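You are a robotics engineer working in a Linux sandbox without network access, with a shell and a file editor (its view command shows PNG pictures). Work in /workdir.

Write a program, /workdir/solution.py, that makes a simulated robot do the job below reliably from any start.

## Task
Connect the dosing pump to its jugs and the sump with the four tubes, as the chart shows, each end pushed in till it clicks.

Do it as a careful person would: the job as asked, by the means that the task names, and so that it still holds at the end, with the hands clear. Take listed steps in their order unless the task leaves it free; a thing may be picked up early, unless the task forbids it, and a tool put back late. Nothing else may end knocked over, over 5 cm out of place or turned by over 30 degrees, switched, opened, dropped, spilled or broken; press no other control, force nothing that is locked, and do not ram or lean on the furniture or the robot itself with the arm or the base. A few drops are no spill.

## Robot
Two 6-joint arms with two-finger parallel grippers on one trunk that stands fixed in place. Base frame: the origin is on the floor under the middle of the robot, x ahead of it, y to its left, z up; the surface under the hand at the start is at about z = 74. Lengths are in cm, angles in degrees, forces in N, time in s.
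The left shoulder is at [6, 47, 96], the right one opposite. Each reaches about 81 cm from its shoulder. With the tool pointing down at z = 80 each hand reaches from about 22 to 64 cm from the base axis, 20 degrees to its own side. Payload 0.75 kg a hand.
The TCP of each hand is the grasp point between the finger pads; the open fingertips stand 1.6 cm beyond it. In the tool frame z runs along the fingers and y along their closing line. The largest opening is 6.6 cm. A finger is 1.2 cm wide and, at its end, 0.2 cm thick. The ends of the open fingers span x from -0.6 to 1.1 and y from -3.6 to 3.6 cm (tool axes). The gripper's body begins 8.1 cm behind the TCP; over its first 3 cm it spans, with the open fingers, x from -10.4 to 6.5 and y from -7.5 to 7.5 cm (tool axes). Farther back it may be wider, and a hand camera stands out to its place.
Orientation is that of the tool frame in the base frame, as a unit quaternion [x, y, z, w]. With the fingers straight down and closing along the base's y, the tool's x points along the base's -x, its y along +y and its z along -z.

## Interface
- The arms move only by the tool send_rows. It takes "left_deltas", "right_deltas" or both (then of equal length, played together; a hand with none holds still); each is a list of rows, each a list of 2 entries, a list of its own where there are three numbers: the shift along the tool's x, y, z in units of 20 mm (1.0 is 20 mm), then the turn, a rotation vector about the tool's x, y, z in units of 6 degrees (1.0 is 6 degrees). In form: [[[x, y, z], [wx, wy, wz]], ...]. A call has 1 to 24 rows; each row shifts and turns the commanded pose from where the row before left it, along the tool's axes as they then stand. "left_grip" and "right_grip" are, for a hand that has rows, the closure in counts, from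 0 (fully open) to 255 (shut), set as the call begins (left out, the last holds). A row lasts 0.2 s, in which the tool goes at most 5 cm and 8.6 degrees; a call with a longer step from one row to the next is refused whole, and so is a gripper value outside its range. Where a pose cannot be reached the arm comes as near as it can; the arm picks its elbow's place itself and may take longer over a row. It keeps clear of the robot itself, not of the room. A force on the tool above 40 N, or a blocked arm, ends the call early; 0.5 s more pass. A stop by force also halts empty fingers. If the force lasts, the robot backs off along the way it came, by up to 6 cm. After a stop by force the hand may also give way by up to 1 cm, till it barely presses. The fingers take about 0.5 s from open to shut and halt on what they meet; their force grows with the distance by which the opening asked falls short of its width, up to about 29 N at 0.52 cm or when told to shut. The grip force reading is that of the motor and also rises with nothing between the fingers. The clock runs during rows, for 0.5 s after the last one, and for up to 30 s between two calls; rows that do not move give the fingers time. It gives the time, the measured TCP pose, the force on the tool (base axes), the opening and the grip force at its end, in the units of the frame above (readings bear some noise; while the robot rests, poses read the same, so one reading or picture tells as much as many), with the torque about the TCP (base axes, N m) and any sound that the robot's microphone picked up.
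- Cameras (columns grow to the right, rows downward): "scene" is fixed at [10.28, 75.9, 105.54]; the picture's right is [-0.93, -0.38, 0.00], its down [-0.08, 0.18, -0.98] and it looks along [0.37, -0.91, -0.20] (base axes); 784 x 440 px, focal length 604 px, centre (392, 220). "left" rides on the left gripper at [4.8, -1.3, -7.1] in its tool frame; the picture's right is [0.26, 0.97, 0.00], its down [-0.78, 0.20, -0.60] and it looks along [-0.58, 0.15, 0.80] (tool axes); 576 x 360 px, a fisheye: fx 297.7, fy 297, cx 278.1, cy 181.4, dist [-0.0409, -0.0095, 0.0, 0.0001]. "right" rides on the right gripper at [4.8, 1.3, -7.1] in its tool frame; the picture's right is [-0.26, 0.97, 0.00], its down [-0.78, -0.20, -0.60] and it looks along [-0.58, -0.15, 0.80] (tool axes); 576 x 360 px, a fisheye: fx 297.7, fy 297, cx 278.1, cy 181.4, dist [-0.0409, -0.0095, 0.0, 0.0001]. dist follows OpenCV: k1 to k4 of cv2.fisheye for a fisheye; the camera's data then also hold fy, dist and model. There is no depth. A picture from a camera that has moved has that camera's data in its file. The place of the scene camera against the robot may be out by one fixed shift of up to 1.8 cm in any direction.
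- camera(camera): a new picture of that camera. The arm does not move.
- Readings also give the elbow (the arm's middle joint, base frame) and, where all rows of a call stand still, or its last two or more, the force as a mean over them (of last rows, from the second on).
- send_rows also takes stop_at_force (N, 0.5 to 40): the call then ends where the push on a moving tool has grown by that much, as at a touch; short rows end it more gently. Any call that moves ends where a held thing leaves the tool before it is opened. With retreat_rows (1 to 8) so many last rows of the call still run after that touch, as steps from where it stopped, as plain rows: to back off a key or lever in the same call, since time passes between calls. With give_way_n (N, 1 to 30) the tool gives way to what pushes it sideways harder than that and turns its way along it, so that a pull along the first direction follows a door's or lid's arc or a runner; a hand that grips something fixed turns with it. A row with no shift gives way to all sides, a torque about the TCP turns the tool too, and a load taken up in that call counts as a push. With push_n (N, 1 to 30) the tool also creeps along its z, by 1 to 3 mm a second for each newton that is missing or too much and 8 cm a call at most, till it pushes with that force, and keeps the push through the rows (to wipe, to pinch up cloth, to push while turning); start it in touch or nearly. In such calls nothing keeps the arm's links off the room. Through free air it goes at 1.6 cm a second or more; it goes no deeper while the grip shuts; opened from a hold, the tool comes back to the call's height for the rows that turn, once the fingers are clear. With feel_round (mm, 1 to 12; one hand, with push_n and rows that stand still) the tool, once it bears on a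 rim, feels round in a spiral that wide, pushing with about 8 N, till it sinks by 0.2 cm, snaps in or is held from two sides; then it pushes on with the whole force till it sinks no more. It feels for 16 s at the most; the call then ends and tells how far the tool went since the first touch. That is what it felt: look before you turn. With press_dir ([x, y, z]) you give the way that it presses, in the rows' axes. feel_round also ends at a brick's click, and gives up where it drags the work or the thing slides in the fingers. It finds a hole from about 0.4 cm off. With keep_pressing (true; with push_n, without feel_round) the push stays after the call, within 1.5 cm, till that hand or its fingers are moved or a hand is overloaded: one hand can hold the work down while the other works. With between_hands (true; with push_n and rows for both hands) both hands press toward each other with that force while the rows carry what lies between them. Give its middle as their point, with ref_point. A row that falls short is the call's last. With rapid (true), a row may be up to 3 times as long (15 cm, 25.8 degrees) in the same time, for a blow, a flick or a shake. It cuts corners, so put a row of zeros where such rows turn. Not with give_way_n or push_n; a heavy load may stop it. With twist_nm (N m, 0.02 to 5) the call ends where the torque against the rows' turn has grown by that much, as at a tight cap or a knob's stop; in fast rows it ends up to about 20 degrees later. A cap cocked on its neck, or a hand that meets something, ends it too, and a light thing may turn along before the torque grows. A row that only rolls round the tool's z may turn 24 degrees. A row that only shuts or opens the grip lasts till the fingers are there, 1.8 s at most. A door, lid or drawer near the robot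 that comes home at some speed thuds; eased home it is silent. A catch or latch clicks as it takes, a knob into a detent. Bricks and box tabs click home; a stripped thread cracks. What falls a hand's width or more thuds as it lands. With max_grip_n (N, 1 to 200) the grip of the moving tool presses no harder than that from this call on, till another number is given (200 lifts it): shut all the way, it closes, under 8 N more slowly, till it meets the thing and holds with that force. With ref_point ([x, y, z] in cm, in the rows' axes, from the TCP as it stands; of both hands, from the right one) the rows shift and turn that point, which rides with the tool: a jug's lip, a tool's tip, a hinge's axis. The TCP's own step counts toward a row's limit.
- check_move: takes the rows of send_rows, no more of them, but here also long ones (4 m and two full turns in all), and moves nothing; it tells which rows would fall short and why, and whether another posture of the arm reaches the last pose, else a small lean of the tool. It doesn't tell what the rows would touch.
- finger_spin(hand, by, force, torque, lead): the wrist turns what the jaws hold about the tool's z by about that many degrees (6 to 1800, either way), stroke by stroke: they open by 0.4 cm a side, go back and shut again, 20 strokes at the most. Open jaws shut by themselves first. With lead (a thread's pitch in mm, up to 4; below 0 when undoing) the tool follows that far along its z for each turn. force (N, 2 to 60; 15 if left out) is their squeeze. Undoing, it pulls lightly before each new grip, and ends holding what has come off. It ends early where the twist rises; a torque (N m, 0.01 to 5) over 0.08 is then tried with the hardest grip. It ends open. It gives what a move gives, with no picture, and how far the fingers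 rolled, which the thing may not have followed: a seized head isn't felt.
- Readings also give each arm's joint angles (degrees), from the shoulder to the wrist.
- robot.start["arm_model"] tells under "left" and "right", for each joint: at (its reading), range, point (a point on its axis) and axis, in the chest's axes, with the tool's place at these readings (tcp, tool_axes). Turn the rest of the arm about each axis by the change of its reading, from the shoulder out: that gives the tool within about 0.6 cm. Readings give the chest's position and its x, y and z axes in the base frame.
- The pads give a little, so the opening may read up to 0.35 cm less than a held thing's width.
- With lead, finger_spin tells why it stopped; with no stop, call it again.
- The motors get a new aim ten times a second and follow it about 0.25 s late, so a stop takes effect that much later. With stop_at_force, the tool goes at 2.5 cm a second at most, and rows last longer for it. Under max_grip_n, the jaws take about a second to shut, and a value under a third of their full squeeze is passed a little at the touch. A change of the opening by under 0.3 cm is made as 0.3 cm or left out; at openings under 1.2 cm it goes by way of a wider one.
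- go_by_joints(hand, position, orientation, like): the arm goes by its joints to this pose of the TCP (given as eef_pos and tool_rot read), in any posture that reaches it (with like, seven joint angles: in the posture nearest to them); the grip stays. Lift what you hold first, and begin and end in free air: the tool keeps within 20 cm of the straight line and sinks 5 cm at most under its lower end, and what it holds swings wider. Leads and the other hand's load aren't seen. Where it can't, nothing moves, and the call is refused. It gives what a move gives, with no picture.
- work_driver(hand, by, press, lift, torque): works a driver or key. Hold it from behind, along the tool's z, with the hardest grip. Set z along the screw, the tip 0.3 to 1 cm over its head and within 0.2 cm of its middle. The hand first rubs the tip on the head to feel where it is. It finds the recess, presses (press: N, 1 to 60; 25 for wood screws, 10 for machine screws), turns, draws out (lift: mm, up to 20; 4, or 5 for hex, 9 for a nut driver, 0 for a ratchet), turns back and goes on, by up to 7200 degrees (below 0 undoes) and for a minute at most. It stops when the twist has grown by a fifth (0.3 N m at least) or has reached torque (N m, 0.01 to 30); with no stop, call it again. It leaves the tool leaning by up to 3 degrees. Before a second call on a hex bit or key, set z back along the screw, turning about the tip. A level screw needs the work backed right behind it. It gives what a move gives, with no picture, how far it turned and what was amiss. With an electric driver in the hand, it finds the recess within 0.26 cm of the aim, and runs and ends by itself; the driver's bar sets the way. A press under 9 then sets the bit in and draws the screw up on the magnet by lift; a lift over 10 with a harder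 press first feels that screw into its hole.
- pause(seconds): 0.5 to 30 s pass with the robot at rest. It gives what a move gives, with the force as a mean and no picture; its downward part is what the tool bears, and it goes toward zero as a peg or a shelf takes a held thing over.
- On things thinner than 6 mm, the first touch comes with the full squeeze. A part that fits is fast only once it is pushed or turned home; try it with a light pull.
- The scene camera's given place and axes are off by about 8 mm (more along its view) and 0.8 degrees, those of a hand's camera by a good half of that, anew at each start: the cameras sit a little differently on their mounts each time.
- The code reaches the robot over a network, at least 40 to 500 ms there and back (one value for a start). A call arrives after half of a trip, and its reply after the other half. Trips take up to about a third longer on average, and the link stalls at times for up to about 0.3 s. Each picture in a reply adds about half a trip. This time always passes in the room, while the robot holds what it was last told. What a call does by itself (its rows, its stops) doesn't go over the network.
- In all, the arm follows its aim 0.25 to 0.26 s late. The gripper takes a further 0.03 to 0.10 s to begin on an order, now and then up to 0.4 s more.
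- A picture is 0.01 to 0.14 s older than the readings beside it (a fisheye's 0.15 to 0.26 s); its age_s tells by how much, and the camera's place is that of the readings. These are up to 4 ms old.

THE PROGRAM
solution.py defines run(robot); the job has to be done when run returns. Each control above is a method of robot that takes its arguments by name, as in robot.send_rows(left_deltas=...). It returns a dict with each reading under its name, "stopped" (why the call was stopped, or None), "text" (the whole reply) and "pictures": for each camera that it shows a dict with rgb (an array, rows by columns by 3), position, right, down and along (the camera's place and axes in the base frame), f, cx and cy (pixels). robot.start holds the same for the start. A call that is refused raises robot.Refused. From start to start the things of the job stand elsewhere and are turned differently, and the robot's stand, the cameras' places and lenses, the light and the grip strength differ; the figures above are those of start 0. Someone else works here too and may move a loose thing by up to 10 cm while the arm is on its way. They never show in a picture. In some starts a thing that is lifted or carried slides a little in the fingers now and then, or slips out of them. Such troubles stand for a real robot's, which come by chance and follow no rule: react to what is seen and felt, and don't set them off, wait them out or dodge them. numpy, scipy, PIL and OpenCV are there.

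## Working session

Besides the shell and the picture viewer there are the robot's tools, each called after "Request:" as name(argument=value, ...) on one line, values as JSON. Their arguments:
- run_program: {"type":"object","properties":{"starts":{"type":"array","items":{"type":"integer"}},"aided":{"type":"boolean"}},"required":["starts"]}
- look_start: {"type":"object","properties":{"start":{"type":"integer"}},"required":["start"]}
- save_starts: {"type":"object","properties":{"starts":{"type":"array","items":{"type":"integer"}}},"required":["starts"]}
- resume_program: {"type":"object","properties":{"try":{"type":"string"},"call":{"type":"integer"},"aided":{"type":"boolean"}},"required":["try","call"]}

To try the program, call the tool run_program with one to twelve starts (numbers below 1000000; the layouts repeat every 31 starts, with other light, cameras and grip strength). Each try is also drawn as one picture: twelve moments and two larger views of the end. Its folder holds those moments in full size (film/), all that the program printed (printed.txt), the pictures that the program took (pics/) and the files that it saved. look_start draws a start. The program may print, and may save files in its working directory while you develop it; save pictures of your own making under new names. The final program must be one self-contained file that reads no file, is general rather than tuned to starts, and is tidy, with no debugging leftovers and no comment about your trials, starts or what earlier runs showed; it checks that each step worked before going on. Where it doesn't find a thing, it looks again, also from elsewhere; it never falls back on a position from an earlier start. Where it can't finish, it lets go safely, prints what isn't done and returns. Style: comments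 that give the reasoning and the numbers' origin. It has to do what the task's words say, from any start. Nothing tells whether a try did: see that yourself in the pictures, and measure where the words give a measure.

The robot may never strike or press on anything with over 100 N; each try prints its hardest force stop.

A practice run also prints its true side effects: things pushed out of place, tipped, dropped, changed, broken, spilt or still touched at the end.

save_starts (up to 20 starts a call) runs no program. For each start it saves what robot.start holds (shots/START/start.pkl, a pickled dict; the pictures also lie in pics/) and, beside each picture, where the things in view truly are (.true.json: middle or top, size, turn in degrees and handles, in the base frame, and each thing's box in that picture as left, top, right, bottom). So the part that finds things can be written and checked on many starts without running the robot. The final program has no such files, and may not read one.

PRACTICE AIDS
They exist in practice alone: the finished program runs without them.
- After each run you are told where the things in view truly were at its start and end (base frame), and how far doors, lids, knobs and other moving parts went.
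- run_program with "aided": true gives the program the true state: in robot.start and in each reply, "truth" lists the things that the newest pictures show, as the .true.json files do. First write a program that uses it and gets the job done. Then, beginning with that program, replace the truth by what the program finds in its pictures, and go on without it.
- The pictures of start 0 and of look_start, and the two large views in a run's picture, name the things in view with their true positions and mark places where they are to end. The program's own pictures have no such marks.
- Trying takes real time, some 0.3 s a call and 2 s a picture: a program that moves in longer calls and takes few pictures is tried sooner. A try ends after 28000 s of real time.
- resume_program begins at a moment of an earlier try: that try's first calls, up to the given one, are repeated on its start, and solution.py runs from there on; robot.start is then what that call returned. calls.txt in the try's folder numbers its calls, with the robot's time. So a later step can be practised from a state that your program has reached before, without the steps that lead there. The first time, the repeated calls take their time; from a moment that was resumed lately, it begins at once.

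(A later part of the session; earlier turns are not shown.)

Request:
run_program(starts=[612,613,614,615,616,617,618,619,620,621,622,623])

```text
start 612: the program ran to its end; ended at 715 s after 421 calls; force stops 0; side effects: none; picture: runs/063_start612/film.png
truly, at the start (base frame, cm): red dosing tube middle [33.3, 16.5, 74.5]; red tube plug middle [35.5, 5.3, 74.8], turned -159.0 degrees; red tube plug middle [39.8, 7.1, 74.8], turned 24.0 degrees; blue dosing tube middle [32.3, 28.0, 74.3]; blue tube plug middle [27.0, 17.6, 74.8], turned 167.0 degrees; blue tube plug middle [31.4, 16.3, 74.8], turned -12.0 degrees; red dosing tube middle [28.2, -16.0, 74.4]; red tube plug middle [25.5, -4.6, 74.8], turned 4.0 degrees; red tube plug middle [30.2, -4.5, 74.8], turned -180.0 degrees; blue dosing tube middle [37.6, -13.1, 74.4]; blue tube plug middle [34.9, -1.6, 74.8], turned 180.0 degrees; blue tube plug middle [39.5, -1.5, 74.8], turned 5.0 degrees; nano sump middle [47.9, -19.3, 79.3], turned -91.0 degrees; twin dosing pump middle [49.8, 6.1, 78.0], turned -87.0 degrees; buffer jug middle [48.9, 23.9, 79.9], turned -78.0 degrees; calcium jug middle [48.0, 35.6, 79.9], turned -85.0 degrees
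truly, at the end (base frame, cm): red dosing tube middle [49.0, 23.1, 93.2]; red tube plug middle [45.0, 35.3, 85.7], turned 91.0 degrees; red tube plug middle [45.8, 12.9, 83.1], turned -116.0 degrees; blue dosing tube middle [49.9, 12.2, 92.9]; blue tube plug middle [46.0, 23.2, 85.7], turned 60.0 degrees; blue tube plug middle [46.3, 3.3, 83.1], turned -127.0 degrees; red dosing tube middle [48.3, -2.5, 93.3]; red tube plug middle [43.6, -14.0, 85.8], turned 107.0 degrees; red tube plug middle [46.0, 8.6, 83.1], turned -23.0 degrees; blue dosing tube middle [47.5, -9.2, 92.4]; blue tube plug middle [43.4, -20.4, 85.8], turned 81.0 degrees; blue tube plug middle [46.6, -1.0, 83.2], turned -42.0 degrees; calcium jug middle [48.0, 35.6, 79.9], turned -85.0 degrees; buffer jug middle [49.0, 23.9, 79.9], turned -78.0 degrees; nano sump middle [47.9, -19.3, 79.3], turned -91.0 degrees
calcium jug: the plug does not lie as it did
All eight plugs clicked home.

start 613: the program ran to its end; ended at 768 s after 404 calls; force stops 0; side effects: none; picture: runs/063_start613/film.png
truly, at the start (base frame, cm): red dosing tube middle [34.6, -0.8, 74.4]; red tube plug middle [33.3, -12.4, 74.8], turned 7.0 degrees; red tube plug middle [37.8, -12.0, 74.8], turned -177.0 degrees; blue dosing tube middle [42.5, 6.2, 74.4]; blue tube plug middle [39.0, -5.0, 74.8], turned 172.0 degrees; blue tube plug middle [43.6, -5.5, 74.8], turned -4.0 degrees; red dosing tube middle [32.7, -36.8, 74.4]; red tube plug middle [29.3, -25.6, 74.8], turned 7.0 degrees; red tube plug middle [33.9, -25.2, 74.8], turned -176.0 degrees; blue dosing tube middle [41.8, -35.2, 74.4]; blue tube plug middle [39.4, -23.7, 74.8], turned 178.0 degrees; blue tube plug middle [44.0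, -23.7, 74.8], turned 3.0 degrees; nano sump middle [56.0, -34.1, 79.3], turned -87.0 degrees; buffer jug middle [55.3, 6.7, 79.9], turned -88.0 degrees; twin dosing pump middle [53.8, -10.2, 78.0], turned -99.0 degrees; calcium jug middle [59.2, 19.0, 79.9], turned -71.0 degrees
truly, at the end (base frame, cm): red dosing tube middle [56.8, 5.8, 92.9]; red tube plug middle [56.5, 18.0, 85.7], turned 81.0 degrees; red tube plug middle [50.6, -2.9, 83.1], turned -105.0 degrees; blue dosing tube middle [55.6, -4.3, 91.8]; blue tube plug middle [52.3, 6.5, 85.7], turned 80.0 degrees; blue tube plug middle [49.5, -12.5, 83.1], turned -84.0 degrees; red dosing tube middle [54.6, -17.6, 93.2]; red tube plug middle [51.3, -29.2, 85.8], turned 109.0 degrees; blue dosing tube middle [53.3, -23.8, 92.2]; blue tube plug middle [51.6, -35.6, 85.7], turned 99.0 degrees; blue tube plug middle [49.0, -16.7, 83.2], turned -37.0 degrees; nano sump middle [56.0, -34.1, 79.3], turned -87.0 degrees
All eight plugs clicked home.

start 614: the program ran to its end; ended at 695 s after 423 calls; force stops 0; side effects: none; picture: runs/063_start614/film.png
truly, at the start (base frame, cm): red dosing tube middle [37.5, 8.2, 74.4]; red tube plug middle [34.7, -3.0, 74.8], turned 2.0 degrees; red tube plug middle [39.2, -3.4, 74.8], turned 176.0 degrees; blue dosing tube middle [34.4, 19.8, 74.5]; blue tube plug middle [31.8, 8.2, 74.8], turned 176.0 degrees; blue tube plug middle [36.4, 8.5, 74.8], turned -88.0 degrees; red dosing tube middle [34.3, -29.5, 74.5]; red tube plug middle [28.9, -19.1, 74.8], turned 19.0 degrees; red tube plug middle [30.8, -18.8, 74.8], turned -65.0 degrees; blue dosing tube middle [36.7, -20.5, 74.4]; blue tube plug middle [39.1, -8.8, 74.8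], turned 151.0 degrees; blue tube plug middle [43.1, -11.0, 74.8], turned 154.0 degrees; nano sump middle [52.5, -27.0, 79.3], turned -88.0 degrees; buffer jug middle [51.9, 13.1, 79.9], turned -93.0 degrees; twin dosing pump middle [54.3, -4.5, 78.0], turned -95.0 degrees; calcium jug middle [55.5, 24.1, 79.9], turned -95.0 degrees
truly, at the end (base frame, cm): red dosing tube middle [53.9, 12.4, 93.7]; red tube plug middle [52.4, 24.4, 85.7], turned 62.0 degrees; red tube plug middle [51.4, 2.7, 83.1], turned -130.0 degrees; blue dosing tube middle [53.5, 2.4, 93.2]; blue tube plug middle [48.9, 13.2, 85.7], turned 91.0 degrees; blue tube plug middle [50.6, -6.8, 83.2], turned -140.0 degrees; red dosing tube middle [51.6, -10.8, 94.1]; red tube plug middle [47.8, -22.0, 85.7], turned 88.0 degrees; red tube plug middle [51.0, -1.5, 83.1], turned -25.0 degrees; blue dosing tube middle [51.2, -18.4, 94.4]; blue tube plug middle [48.1, -28.4, 85.7], turned 108.0 degrees; blue tube plug middle [50.1, -11.0, 83.1], turned -38.0 degrees; nano sump middle [52.5, -27.0, 79.3], turned -88.0 degrees
pump A out: the plug lies askew in the fingers
All eight plugs clicked home.

start 615: the program ran to its end; ended at 661 s after 400 calls; force stops 0; side effects: none; picture: runs/063_start615/film.png
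truly, at the start (base frame, cm): red dosing tube middle [39.3, -0.3, 74.4]; red tube plug middle [41.3, -11.8, 74.8], turned 24.0 degrees; red tube plug middle [45.6, -10.1, 74.8], turned -161.0 degrees; blue dosing tube middle [29.3, 6.4, 74.4]; blue tube plug middle [31.8, -5.0, 74.8], turned -158.0 degrees; blue tube plug middle [36.0, -3.2, 74.8], turned 26.0 degrees; red dosing tube middle [35.2, -25.0, 74.4]; red tube plug middle [29.9, -14.6, 74.8], turned 18.0 degrees; red tube plug middle [34.3, -13.4, 74.8], turned -166.0 degrees; blue dosing tube middle [45.1, -29.4, 74.4]; blue tube plug middle [42.2, -18.0, 74.8], turned -179.0 degrees; blue tube plug middle [46.8, -17.8, 74.8], turned 6.0 degrees; buffer jug middle [52.1, 3.2, 79.9], turned -84.0 degrees; calcium jug middle [52.4, 16.5, 79.9], turned -74.0 degrees; twin dosing pump middle [57.5, -14.0, 78.0], turned -98.0 degrees; nano sump middle [56.1, -37.4, 79.3], turned -103.0 degrees
truly, at the end (base frame, cm): red dosing tube middle [54.8, 4.1, 93.5]; red tube plug middle [49.6, 15.7, 85.7], turned 106.0 degrees; red tube plug middle [54.8, -6.6, 83.2], turned -126.0 degrees; blue dosing tube middle [55.8, -6.4, 92.1]; blue tube plug middle [49.1, 2.8, 85.7], turned 71.0 degrees; blue tube plug middle [53.5, -16.1, 83.2], turned -94.0 degrees; red dosing tube middle [56.1, -20.0, 93.8]; red tube plug middle [52.9, -31.3, 85.7], turned 106.0 degrees; red tube plug middle [54.2, -10.8, 83.1], turned -47.0 degrees; blue dosing tube middle [54.9, -27.6, 94.2]; blue tube plug middle [51.5, -37.5, 85.7], turned 100.0 degrees; blue tube plug middle [52.9, -20.3, 83.1], turned -39.0 degrees; nano sump middle [56.1, -37.4, 79.3], turned -103.0 degrees
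All eight plugs clicked home.

start 616: the program ran to its end; ended at 746 s after 396 calls; force stops 0; side effects: none; picture: runs/063_start616/film.png
truly, at the start (base frame, cm): red dosing tube middle [39.8, 7.1, 74.4]; red tube plug middle [38.0, -4.4, 74.8], turned 5.0 degrees; red tube plug middle [42.6, -4.2, 74.8], turned -180.0 degrees; blue dosing tube middle [29.6, 14.0, 74.4]; blue tube plug middle [25.1, 3.2, 74.8], turned 167.0 degrees; blue tube plug middle [29.6, 2.3, 74.8], turned -9.0 degrees; red dosing tube middle [26.8, -33.4, 74.4]; red tube plug middle [26.7, -21.7, 74.8], turned -9.0 degrees; red tube plug middle [31.2, -22.6, 74.8], turned 167.0 degrees; blue dosing tube middle [38.0, -19.5, 74.4]; blue tube plug middle [29.6, -11.4, 74.8], turned -147.0 degrees; blue tube plug middle [33.4, -8.8, 74.8], turned 38.0 degrees; buffer jug middle [48.3, 12.0, 79.9], turned -85.0 degrees; calcium jug middle [48.7, 25.2, 79.9], turned -102.0 degrees; nano sump middle [52.0, -26.7, 79.3], turned -86.0 degrees; twin dosing pump middle [51.1, -4.0, 78.0], turned -91.0 degrees
truly, at the end (base frame, cm): red dosing tube middle [48.2, 13.5, 93.7]; red tube plug middle [45.7, 25.8, 85.8], turned 62.0 degrees; red tube plug middle [47.7, 3.0, 83.2], turned -130.0 degrees; blue dosing tube middle [50.2, 1.8, 93.5]; blue tube plug middle [45.4, 11.8, 85.8], turned 80.0 degrees; blue tube plug middle [47.5, -6.6, 83.1], turned -134.0 degrees; red dosing tube middle [49.8, -10.3, 93.6]; red tube plug middle [47.1, -21.8, 85.8], turned 134.0 degrees; red tube plug middle [47.6, -1.3, 83.1], turned -31.0 degrees; blue dosing tube middle [50.3, -18.1, 94.2]; blue tube plug middle [47.6, -28.2, 85.7], turned 108.0 degrees; blue tube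 plug middle [47.5, -10.9, 83.2], turned -35.0 degrees; calcium jug middle [48.7, 25.2, 79.9], turned -102.0 degrees; nano sump middle [52.0, -26.7, 79.3], turned -86.0 degrees
All eight plugs clicked home.

start 617: the program ran to its end; ended at 1029 s after 578 calls; force stops 1, the hardest at 42 N; side effects: none; picture: runs/063_start617/film.png
truly, at the start (base frame, cm): red dosing tube middle [42.9, 12.3, 74.3]; red tube plug middle [39.5, 1.3, 74.8], turned -9.0 degrees; red tube plug middle [44.1, 0.5, 74.8], turned 168.0 degrees; blue dosing tube middle [33.8, 19.2, 74.4]; blue tube plug middle [28.8, 8.6, 74.8], turned 164.0 degrees; blue tube plug middle [33.2, 7.5, 74.8], turned -12.0 degrees; red dosing tube middle [32.1, -33.0, 74.4]; red tube plug middle [31.3, -21.3, 74.8], turned -6.0 degrees; red tube plug middle [35.9, -22.0, 74.8], turned -78.0 degrees; blue dosing tube middle [35.2, -20.4, 74.4]; blue tube plug middle [34.9, -8.7, 74.8], turned 167.0 degrees; blue tube plug middle [39.4, -9.5, 74.8], turned -7.0 degrees; buffer jug middle [51.3, 11.7, 79.9], turned -93.0 degrees; twin dosing pump middle [52.3, -5.3, 78.0], turned -89.0 degrees; calcium jug middle [54.5, 24.0, 79.9], turned -90.0 degrees; nano sump middle [53.7, -27.7, 79.3], turned -89.0 degrees
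truly, at the end (base frame, cm): red dosing tube middle [53.0, 11.7, 92.9]; red tube plug middle [51.5, 24.0, 85.7], turned 75.0 degrees; blue dosing tube middle [53.1, 1.3, 92.2]; blue tube plug middle [48.3, 11.8, 85.7], turned 92.0 degrees; red dosing tube middle [52.6, -12.1, 93.8]; blue dosing tube middle [51.6, -17.7, 92.9]; blue tube plug middle [49.2, -29.0, 85.7], turned 101.0 degrees; nano sump middle [53.7, -27.7, 79.3], turned -89.0 degrees
calcium jug: the left arm stopped: stopped in row 3 (left hand): the force on the tool passed its limit at 42 N (the readings are from after the stop); the commanded pose is now the measured one
Leaving the tube from the calcium jug to the pump A in: the red plug is not to be found
Leaving the tube from the calcium jug to the pump A in: the red plug is not to be found
No plug has clicked into: calcium jug

start 618: the program ran to its end; ended at 676 s after 407 calls; force stops 0; side effects: none; picture: runs/063_start618/film.png
truly, at the start (base frame, cm): red dosing tube middle [44.1, 14.6, 74.6]; red tube plug middle [39.1, 4.3, 74.8], turned -8.0 degrees; red tube plug middle [43.5, 3.0, 74.8], turned -14.0 degrees; blue dosing tube middle [38.3, 26.6, 74.3]; blue tube plug middle [37.4, 14.9, 74.8], turned -175.0 degrees; blue tube plug middle [42.0, 15.5, 74.8], turned 17.0 degrees; red dosing tube middle [37.9, -27.7, 74.3]; red tube plug middle [37.1, -16.1, 74.8], turned 2.0 degrees; red tube plug middle [41.7, -16.6, 74.8], turned 129.0 degrees; blue dosing tube middle [38.6, -16.2, 74.6]; blue tube plug middle [37.8, -4.4, 74.8], turned 148.0 degrees; blue tube plug middle [41.7, -6.8, 74.8], turned -29.0 degrees; buffer jug middle [55.4, 17.6, 79.9], turned -93.0 degrees; twin dosing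 pump middle [54.2, -0.2, 78.0], turned -97.0 degrees; calcium jug middle [61.5, 28.5, 79.9], turned -92.0 degrees; nano sump middle [56.1, -25.0, 79.3], turned -90.0 degrees
truly, at the end (base frame, cm): red dosing tube middle [57.8, 16.0, 93.2]; red tube plug middle [58.5, 28.6, 85.8], turned 61.0 degrees; red tube plug middle [51.4, 7.1, 83.2], turned -122.0 degrees; blue dosing tube middle [55.3, 6.3, 92.8]; blue tube plug middle [52.4, 17.8, 85.7], turned 82.0 degrees; blue tube plug middle [50.4, -2.5, 83.1], turned -143.0 degrees; red dosing tube middle [53.6, -7.2, 93.5]; red tube plug middle [51.6, -19.7, 85.8], turned 115.0 degrees; red tube plug middle [51.0, 2.9, 83.1], turned -22.0 degrees; blue dosing tube middle [48.6, -13.8, 93.9]; blue tube plug middle [51.6, -26.2, 85.8], turned 108.0 degrees; blue tube plug middle [49.9, -6.7, 83.1], turned 22.0 degrees
sump B: the plug does not lie as it did
pump B out: the plug does not lie as it did
All eight plugs clicked home.

start 619: the program ran to its end; ended at 714 s after 405 calls; force stops 0; side effects: none; picture: runs/063_start619/film.png
truly, at the start (base frame, cm): red dosing tube middle [42.3, 11.3, 74.3]; red tube plug middle [36.0, 1.9, 74.8], turned -29.0 degrees; red tube plug middle [40.0, -0.4, 74.8], turned 149.0 degrees; blue dosing tube middle [24.8, 14.4, 74.4]; blue tube plug middle [25.8, 2.8, 74.8], turned -165.0 degrees; blue tube plug middle [30.3, 4.1, 74.8], turned 19.0 degrees; red dosing tube middle [24.6, -21.6, 74.4]; red tube plug middle [24.2, -9.9, 74.8], turned -7.0 degrees; red tube plug middle [28.8, -10.7, 74.8], turned 169.0 degrees; blue dosing tube middle [36.4, -19.1, 74.4]; blue tube plug middle [32.7, -7.9, 74.8], turned -175.0 degrees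; blue tube plug middle [37.3, -7.4, 74.8], turned 10.0 degrees; buffer jug middle [52.4, 16.6, 79.9], turned -79.0 degrees; calcium jug middle [50.6, 28.4, 79.9], turned -90.0 degrees; twin dosing pump middle [48.8, -0.7, 78.0], turned -90.0 degrees; nano sump middle [51.2, -23.2, 79.3], turned -82.0 degrees
truly, at the end (base frame, cm): red dosing tube middle [49.6, 16.4, 93.1]; red tube plug middle [47.6, 28.3, 85.7], turned 92.0 degrees; red tube plug middle [45.3, 6.2, 83.1], turned -119.0 degrees; blue dosing tube middle [50.5, 4.6, 93.4]; blue tube plug middle [49.5, 16.0, 85.8], turned 66.0 degrees; blue tube plug middle [45.2, -3.4, 83.2], turned -146.0 degrees; red dosing tube middle [48.7, -7.0, 93.2]; red tube plug middle [46.0, -18.7, 85.7], turned 122.0 degrees; red tube plug middle [45.2, 2.0, 83.1], turned -21.0 degrees; blue dosing tube middle [48.9, -14.8, 94.2]; blue tube plug middle [46.9, -25.1, 85.8], turned 103.0 degrees; blue tube plug middle [45.2, -7.6, 83.2], turned -29.0 degrees; calcium jug middle [50.7, 28.3, 79.9], turned -90.0 degrees; nano sump middle [51.2, -23.2, 79.3], turned -82.0 degrees
All eight plugs clicked home.

start 620: the program ran to its end; ended at 637 s after 387 calls; force stops 0; side effects: none; picture: runs/063_start620/film.png
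truly, at the start (base frame, cm): red dosing tube middle [35.8, 4.9, 74.3]; red tube plug middle [29.0, -4.7, 74.8], turned -19.0 degrees; red tube plug middle [33.3, -6.3, 74.8], turned 158.0 degrees; blue dosing tube middle [30.5, 20.3, 74.4]; blue tube plug middle [28.7, 8.7, 74.8], turned -179.0 degrees; blue tube plug middle [33.3, 8.9, 74.8], turned 6.0 degrees; red dosing tube middle [28.1, -34.3, 74.4]; red tube plug middle [26.5, -22.7, 74.8], turned -2.0 degrees; red tube plug middle [31.1, -23.0, 74.8], turned 175.0 degrees; blue dosing tube middle [38.6, -32.1, 74.4]; blue tube plug middle [37.3, -20.5, 74.8], turned 173.0 degrees; blue tube plug middle [41.9, -20.9, 74.8], turned -2.0 degrees; nano sump middle [50.9, -29.0, 79.3], turned -88.0 degrees; buffer jug middle [50.6, 12.3, 79.9], turned -107.0 degrees; twin dosing pump middle [52.0, -5.0, 78.0], turned -85.0 degrees; calcium jug middle [50.6, 24.3, 79.9], turned -91.0 degrees
truly, at the end (base frame, cm): red dosing tube middle [50.3, 11.9, 93.4]; red tube plug middle [47.6, 24.4, 85.7], turned 92.0 degrees; red tube plug middle [47.8, 1.6, 83.1], turned -147.0 degrees; blue dosing tube middle [51.3, 1.8, 93.4]; blue tube plug middle [47.7, 13.2, 85.8], turned 80.0 degrees; blue tube plug middle [48.7, -8.0, 83.1], turned -137.0 degrees; red dosing tube middle [50.0, -12.4, 93.8]; red tube plug middle [46.2, -24.0, 85.8], turned 85.0 degrees; red tube plug middle [48.2, -2.6, 83.1], turned -40.0 degrees; blue dosing tube middle [50.0, -20.2, 94.4]; blue tube plug middle [46.4, -30.4, 85.7], turned 97.0 degrees; blue tube plug middle [49.1, -12.2, 83.1], turned -38.0 degrees; nano sump middle [50.9, -29.0, 79.3], turned -88.0 degrees; calcium jug middle [50.6, 24.3, 79.9], turned -91.0 degrees
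All eight plugs clicked home.

start 621: the program ran to its end; ended at 806 s after 406 calls; force stops 0; side effects: none; picture: runs/063_start621/film.png
truly, at the start (base frame, cm): red dosing tube middle [42.1, 14.3, 74.5]; red tube plug middle [42.3, 2.1, 74.8], turned -8.0 degrees; red tube plug middle [50.5, 5.5, 74.8], turned 28.0 degrees; blue dosing tube middle [38.5, 9.7, 74.4]; blue tube plug middle [33.5, -0.9, 74.8], turned 165.0 degrees; blue tube plug middle [38.0, -2.0, 74.8], turned 123.0 degrees; red dosing tube middle [36.7, -28.2, 74.5]; red tube plug middle [33.0, -16.5, 74.8], turned 8.0 degrees; red tube plug middle [38.2, -17.0, 74.8], turned -37.0 degrees; blue dosing tube middle [42.7, -26.4, 74.8]; blue tube plug middle [45.4, -15.5, 74.7], turned 171.0 degrees; blue tube plug middle [48.2, -16.5, 74.8], turned 161.0 degrees; nano sump middle [57.8, -22.3, 79.3], turned -86.0 degrees; buffer jug middle [58.1, 17.8, 79.9], turned -92.0 degrees; twin dosing pump middle [57.0, -0.2, 78.0], turned -89.0 degrees; calcium jug middle [58.0, 28.2, 79.9], turned -91.0 degrees
truly, at the end (base frame, cm): red dosing tube middle [56.4, 16.5, 93.8]; red tube plug middle [55.0, 28.3, 85.8], turned 92.0 degrees; red tube plug middle [53.3, 6.7, 83.1], turned -138.0 degrees; blue dosing tube middle [57.1, 6.2, 93.6]; blue tube plug middle [55.2, 17.9, 85.7], turned 81.0 degrees; blue tube plug middle [53.5, -2.9, 83.2], turned -154.0 degrees; red dosing tube middle [55.6, -6.2, 94.0]; red tube plug middle [52.9, -17.4, 85.7], turned 109.0 degrees; red tube plug middle [53.4, 2.5, 83.1], turned -25.0 degrees; blue dosing tube middle [50.4, -16.1, 85.3]; blue tube plug middle [53.4, -23.8, 85.8], turned -91.0 degrees; blue tube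 plug middle [53.5, -7.1, 83.1], turned -111.0 degrees
sump B: the plug does not lie as it did
All eight plugs clicked home.

start 622: the program ran to its end; ended at 750 s after 417 calls; force stops 0; side effects: none; picture: runs/063_start622/film.png
truly, at the start (base frame, cm): red dosing tube middle [40.3, 8.0, 74.4]; red tube plug middle [40.4, -3.6, 74.8], turned 14.0 degrees; red tube plug middle [44.9, -2.7, 74.8], turned -171.0 degrees; blue dosing tube middle [29.5, 21.6, 74.4]; blue tube plug middle [29.2, 9.9, 74.8], turned -171.0 degrees; blue tube plug middle [33.8, 10.7, 74.8], turned 13.0 degrees; red dosing tube middle [34.7, -35.8, 74.5]; red tube plug middle [28.9, -25.7, 74.8], turned 17.0 degrees; red tube plug middle [33.8, -24.0, 74.8], turned -37.0 degrees; blue dosing tube middle [37.7, -28.4, 74.4]; blue tube plug middle [40.6, -16.7, 74.8], turned 155.0 degrees; blue tube plug middle [44.6, -19.3, 74.8], turned -15.0 degrees; nano sump middle [55.4, -26.9, 79.3], turned -92.0 degrees; buffer jug middle [51.1, 12.3, 79.9], turned -93.0 degrees; twin dosing pump middle [56.4, -4.4, 78.0], turned -92.0 degrees; calcium jug middle [53.0, 23.8, 79.9], turned -88.0 degrees
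truly, at the end (base frame, cm): red dosing tube middle [53.9, 12.4, 93.8]; red tube plug middle [50.0, 23.7, 85.7], turned 83.0 degrees; red tube plug middle [53.1, 2.7, 83.2], turned -130.0 degrees; blue dosing tube middle [54.4, 2.8, 92.7]; blue tube plug middle [48.1, 12.4, 85.7], turned 72.0 degrees; blue tube plug middle [52.7, -6.9, 83.1], turned -98.0 degrees; red dosing tube middle [55.0, -10.6, 93.7]; red tube plug middle [51.1, -21.6, 85.7], turned 110.0 degrees; red tube plug middle [53.0, -1.6, 83.2], turned -46.0 degrees; blue dosing tube middle [54.9, -18.2, 93.8]; blue tube plug middle [50.8, -27.9, 85.8], turned 108.0 degrees; blue tube plug middle [52.6, -11.1, 83.1], turned -36.0 degrees
pump A out: the plug lies askew in the fingers
All eight plugs clicked home.

start 623: the program ran to its end; ended at 769 s after 420 calls; force stops 0; side effects: none; picture: runs/063_start623/film.png
truly, at the start (base frame, cm): red dosing tube middle [45.2, 15.6, 74.3]; red tube plug middle [40.0, 6.1, 74.8], turned -30.0 degrees; red tube plug middle [44.0, 3.7, 74.8], turned 148.0 degrees; blue dosing tube middle [27.6, -0.9, 74.3]; blue tube plug middle [29.8, -12.3, 74.8], turned -158.0 degrees; blue tube plug middle [34.1, -10.6, 74.8], turned -161.0 degrees; red dosing tube middle [36.1, -37.1, 74.6]; red tube plug middle [27.6, -28.7, 74.8], turned -115.0 degrees; red tube plug middle [34.4, -25.1, 74.8], turned -74.0 degrees; blue dosing tube middle [34.6, -31.7, 74.8]; blue tube plug middle [40.0, -21.7, 74.9], turned -44.0 degrees; blue tube plug middle [43.7, -25.1, 74.7], turned -60.0 degrees; buffer jug middle [57.2, 8.2, 79.9], turned -88.0 degrees; calcium jug middle [54.2, 19.0, 79.9], turned -88.0 degrees; twin dosing pump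 middle [54.8, -9.0, 78.0], turned -81.0 degrees; nano sump middle [57.6, -34.3, 79.3], turned -97.0 degrees
truly, at the end (base frame, cm): red dosing tube middle [52.3, 6.1, 91.0]; red tube plug middle [51.2, 18.9, 85.7], turned 71.0 degrees; red tube plug middle [50.0, -2.8, 83.2], turned -154.0 degrees; blue dosing tube middle [57.6, -2.9, 92.0]; blue tube plug middle [54.3, 8.2, 85.8], turned 87.0 degrees; blue tube plug middle [51.6, -12.2, 83.2], turned -91.0 degrees; red dosing tube middle [55.1, -16.3, 93.4]; red tube plug middle [53.8, -28.6, 85.7], turned 106.0 degrees; blue dosing tube middle [55.9, -24.1, 93.8]; blue tube plug middle [53.0, -34.9, 85.8], turned 98.0 degrees; blue tube plug middle [52.3, -16.4, 83.2], turned -38.0 degrees
sump B: the plug does not lie as it did
All eight plugs clicked home.
```

```bash
cd /workdir; cmp solution.py v/solution_061.py && echo same; ls; ls -d */ | head -50; ls runs 2>/dev/null | tail -30
```

```text
same
__pycache__
dev_solution.py
fault_solution.py
final.py
held.pkl
pics
probe_solution.py
res_solution.py
runs
shots
solution.py
src
src_021
src_023
src_025
src_027
src_028
src_032
src_033
src_035
src_047
src_061
start0
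tools
v
__pycache__/
pics/
runs/
shots/
src/
src_021/
src_023/
src_025/
src_027/
src_028/
src_032/
src_033/
src_035/
src_047/
src_061/
start0/
tools/
v/
060_start232
060_start239
060_start303
060_start330
060_start414
061_start600
061_start601
061_start602
061_start603
061_start604
061_start605
061_start606
061_start607
061_start608
061_start609
061_start610
061_start611
062_start609
063_start612
063_start613
063_start614
063_start615
063_start616
063_start617
063_start618
063_start619
063_start620
063_start621
063_start622
063_start623
```

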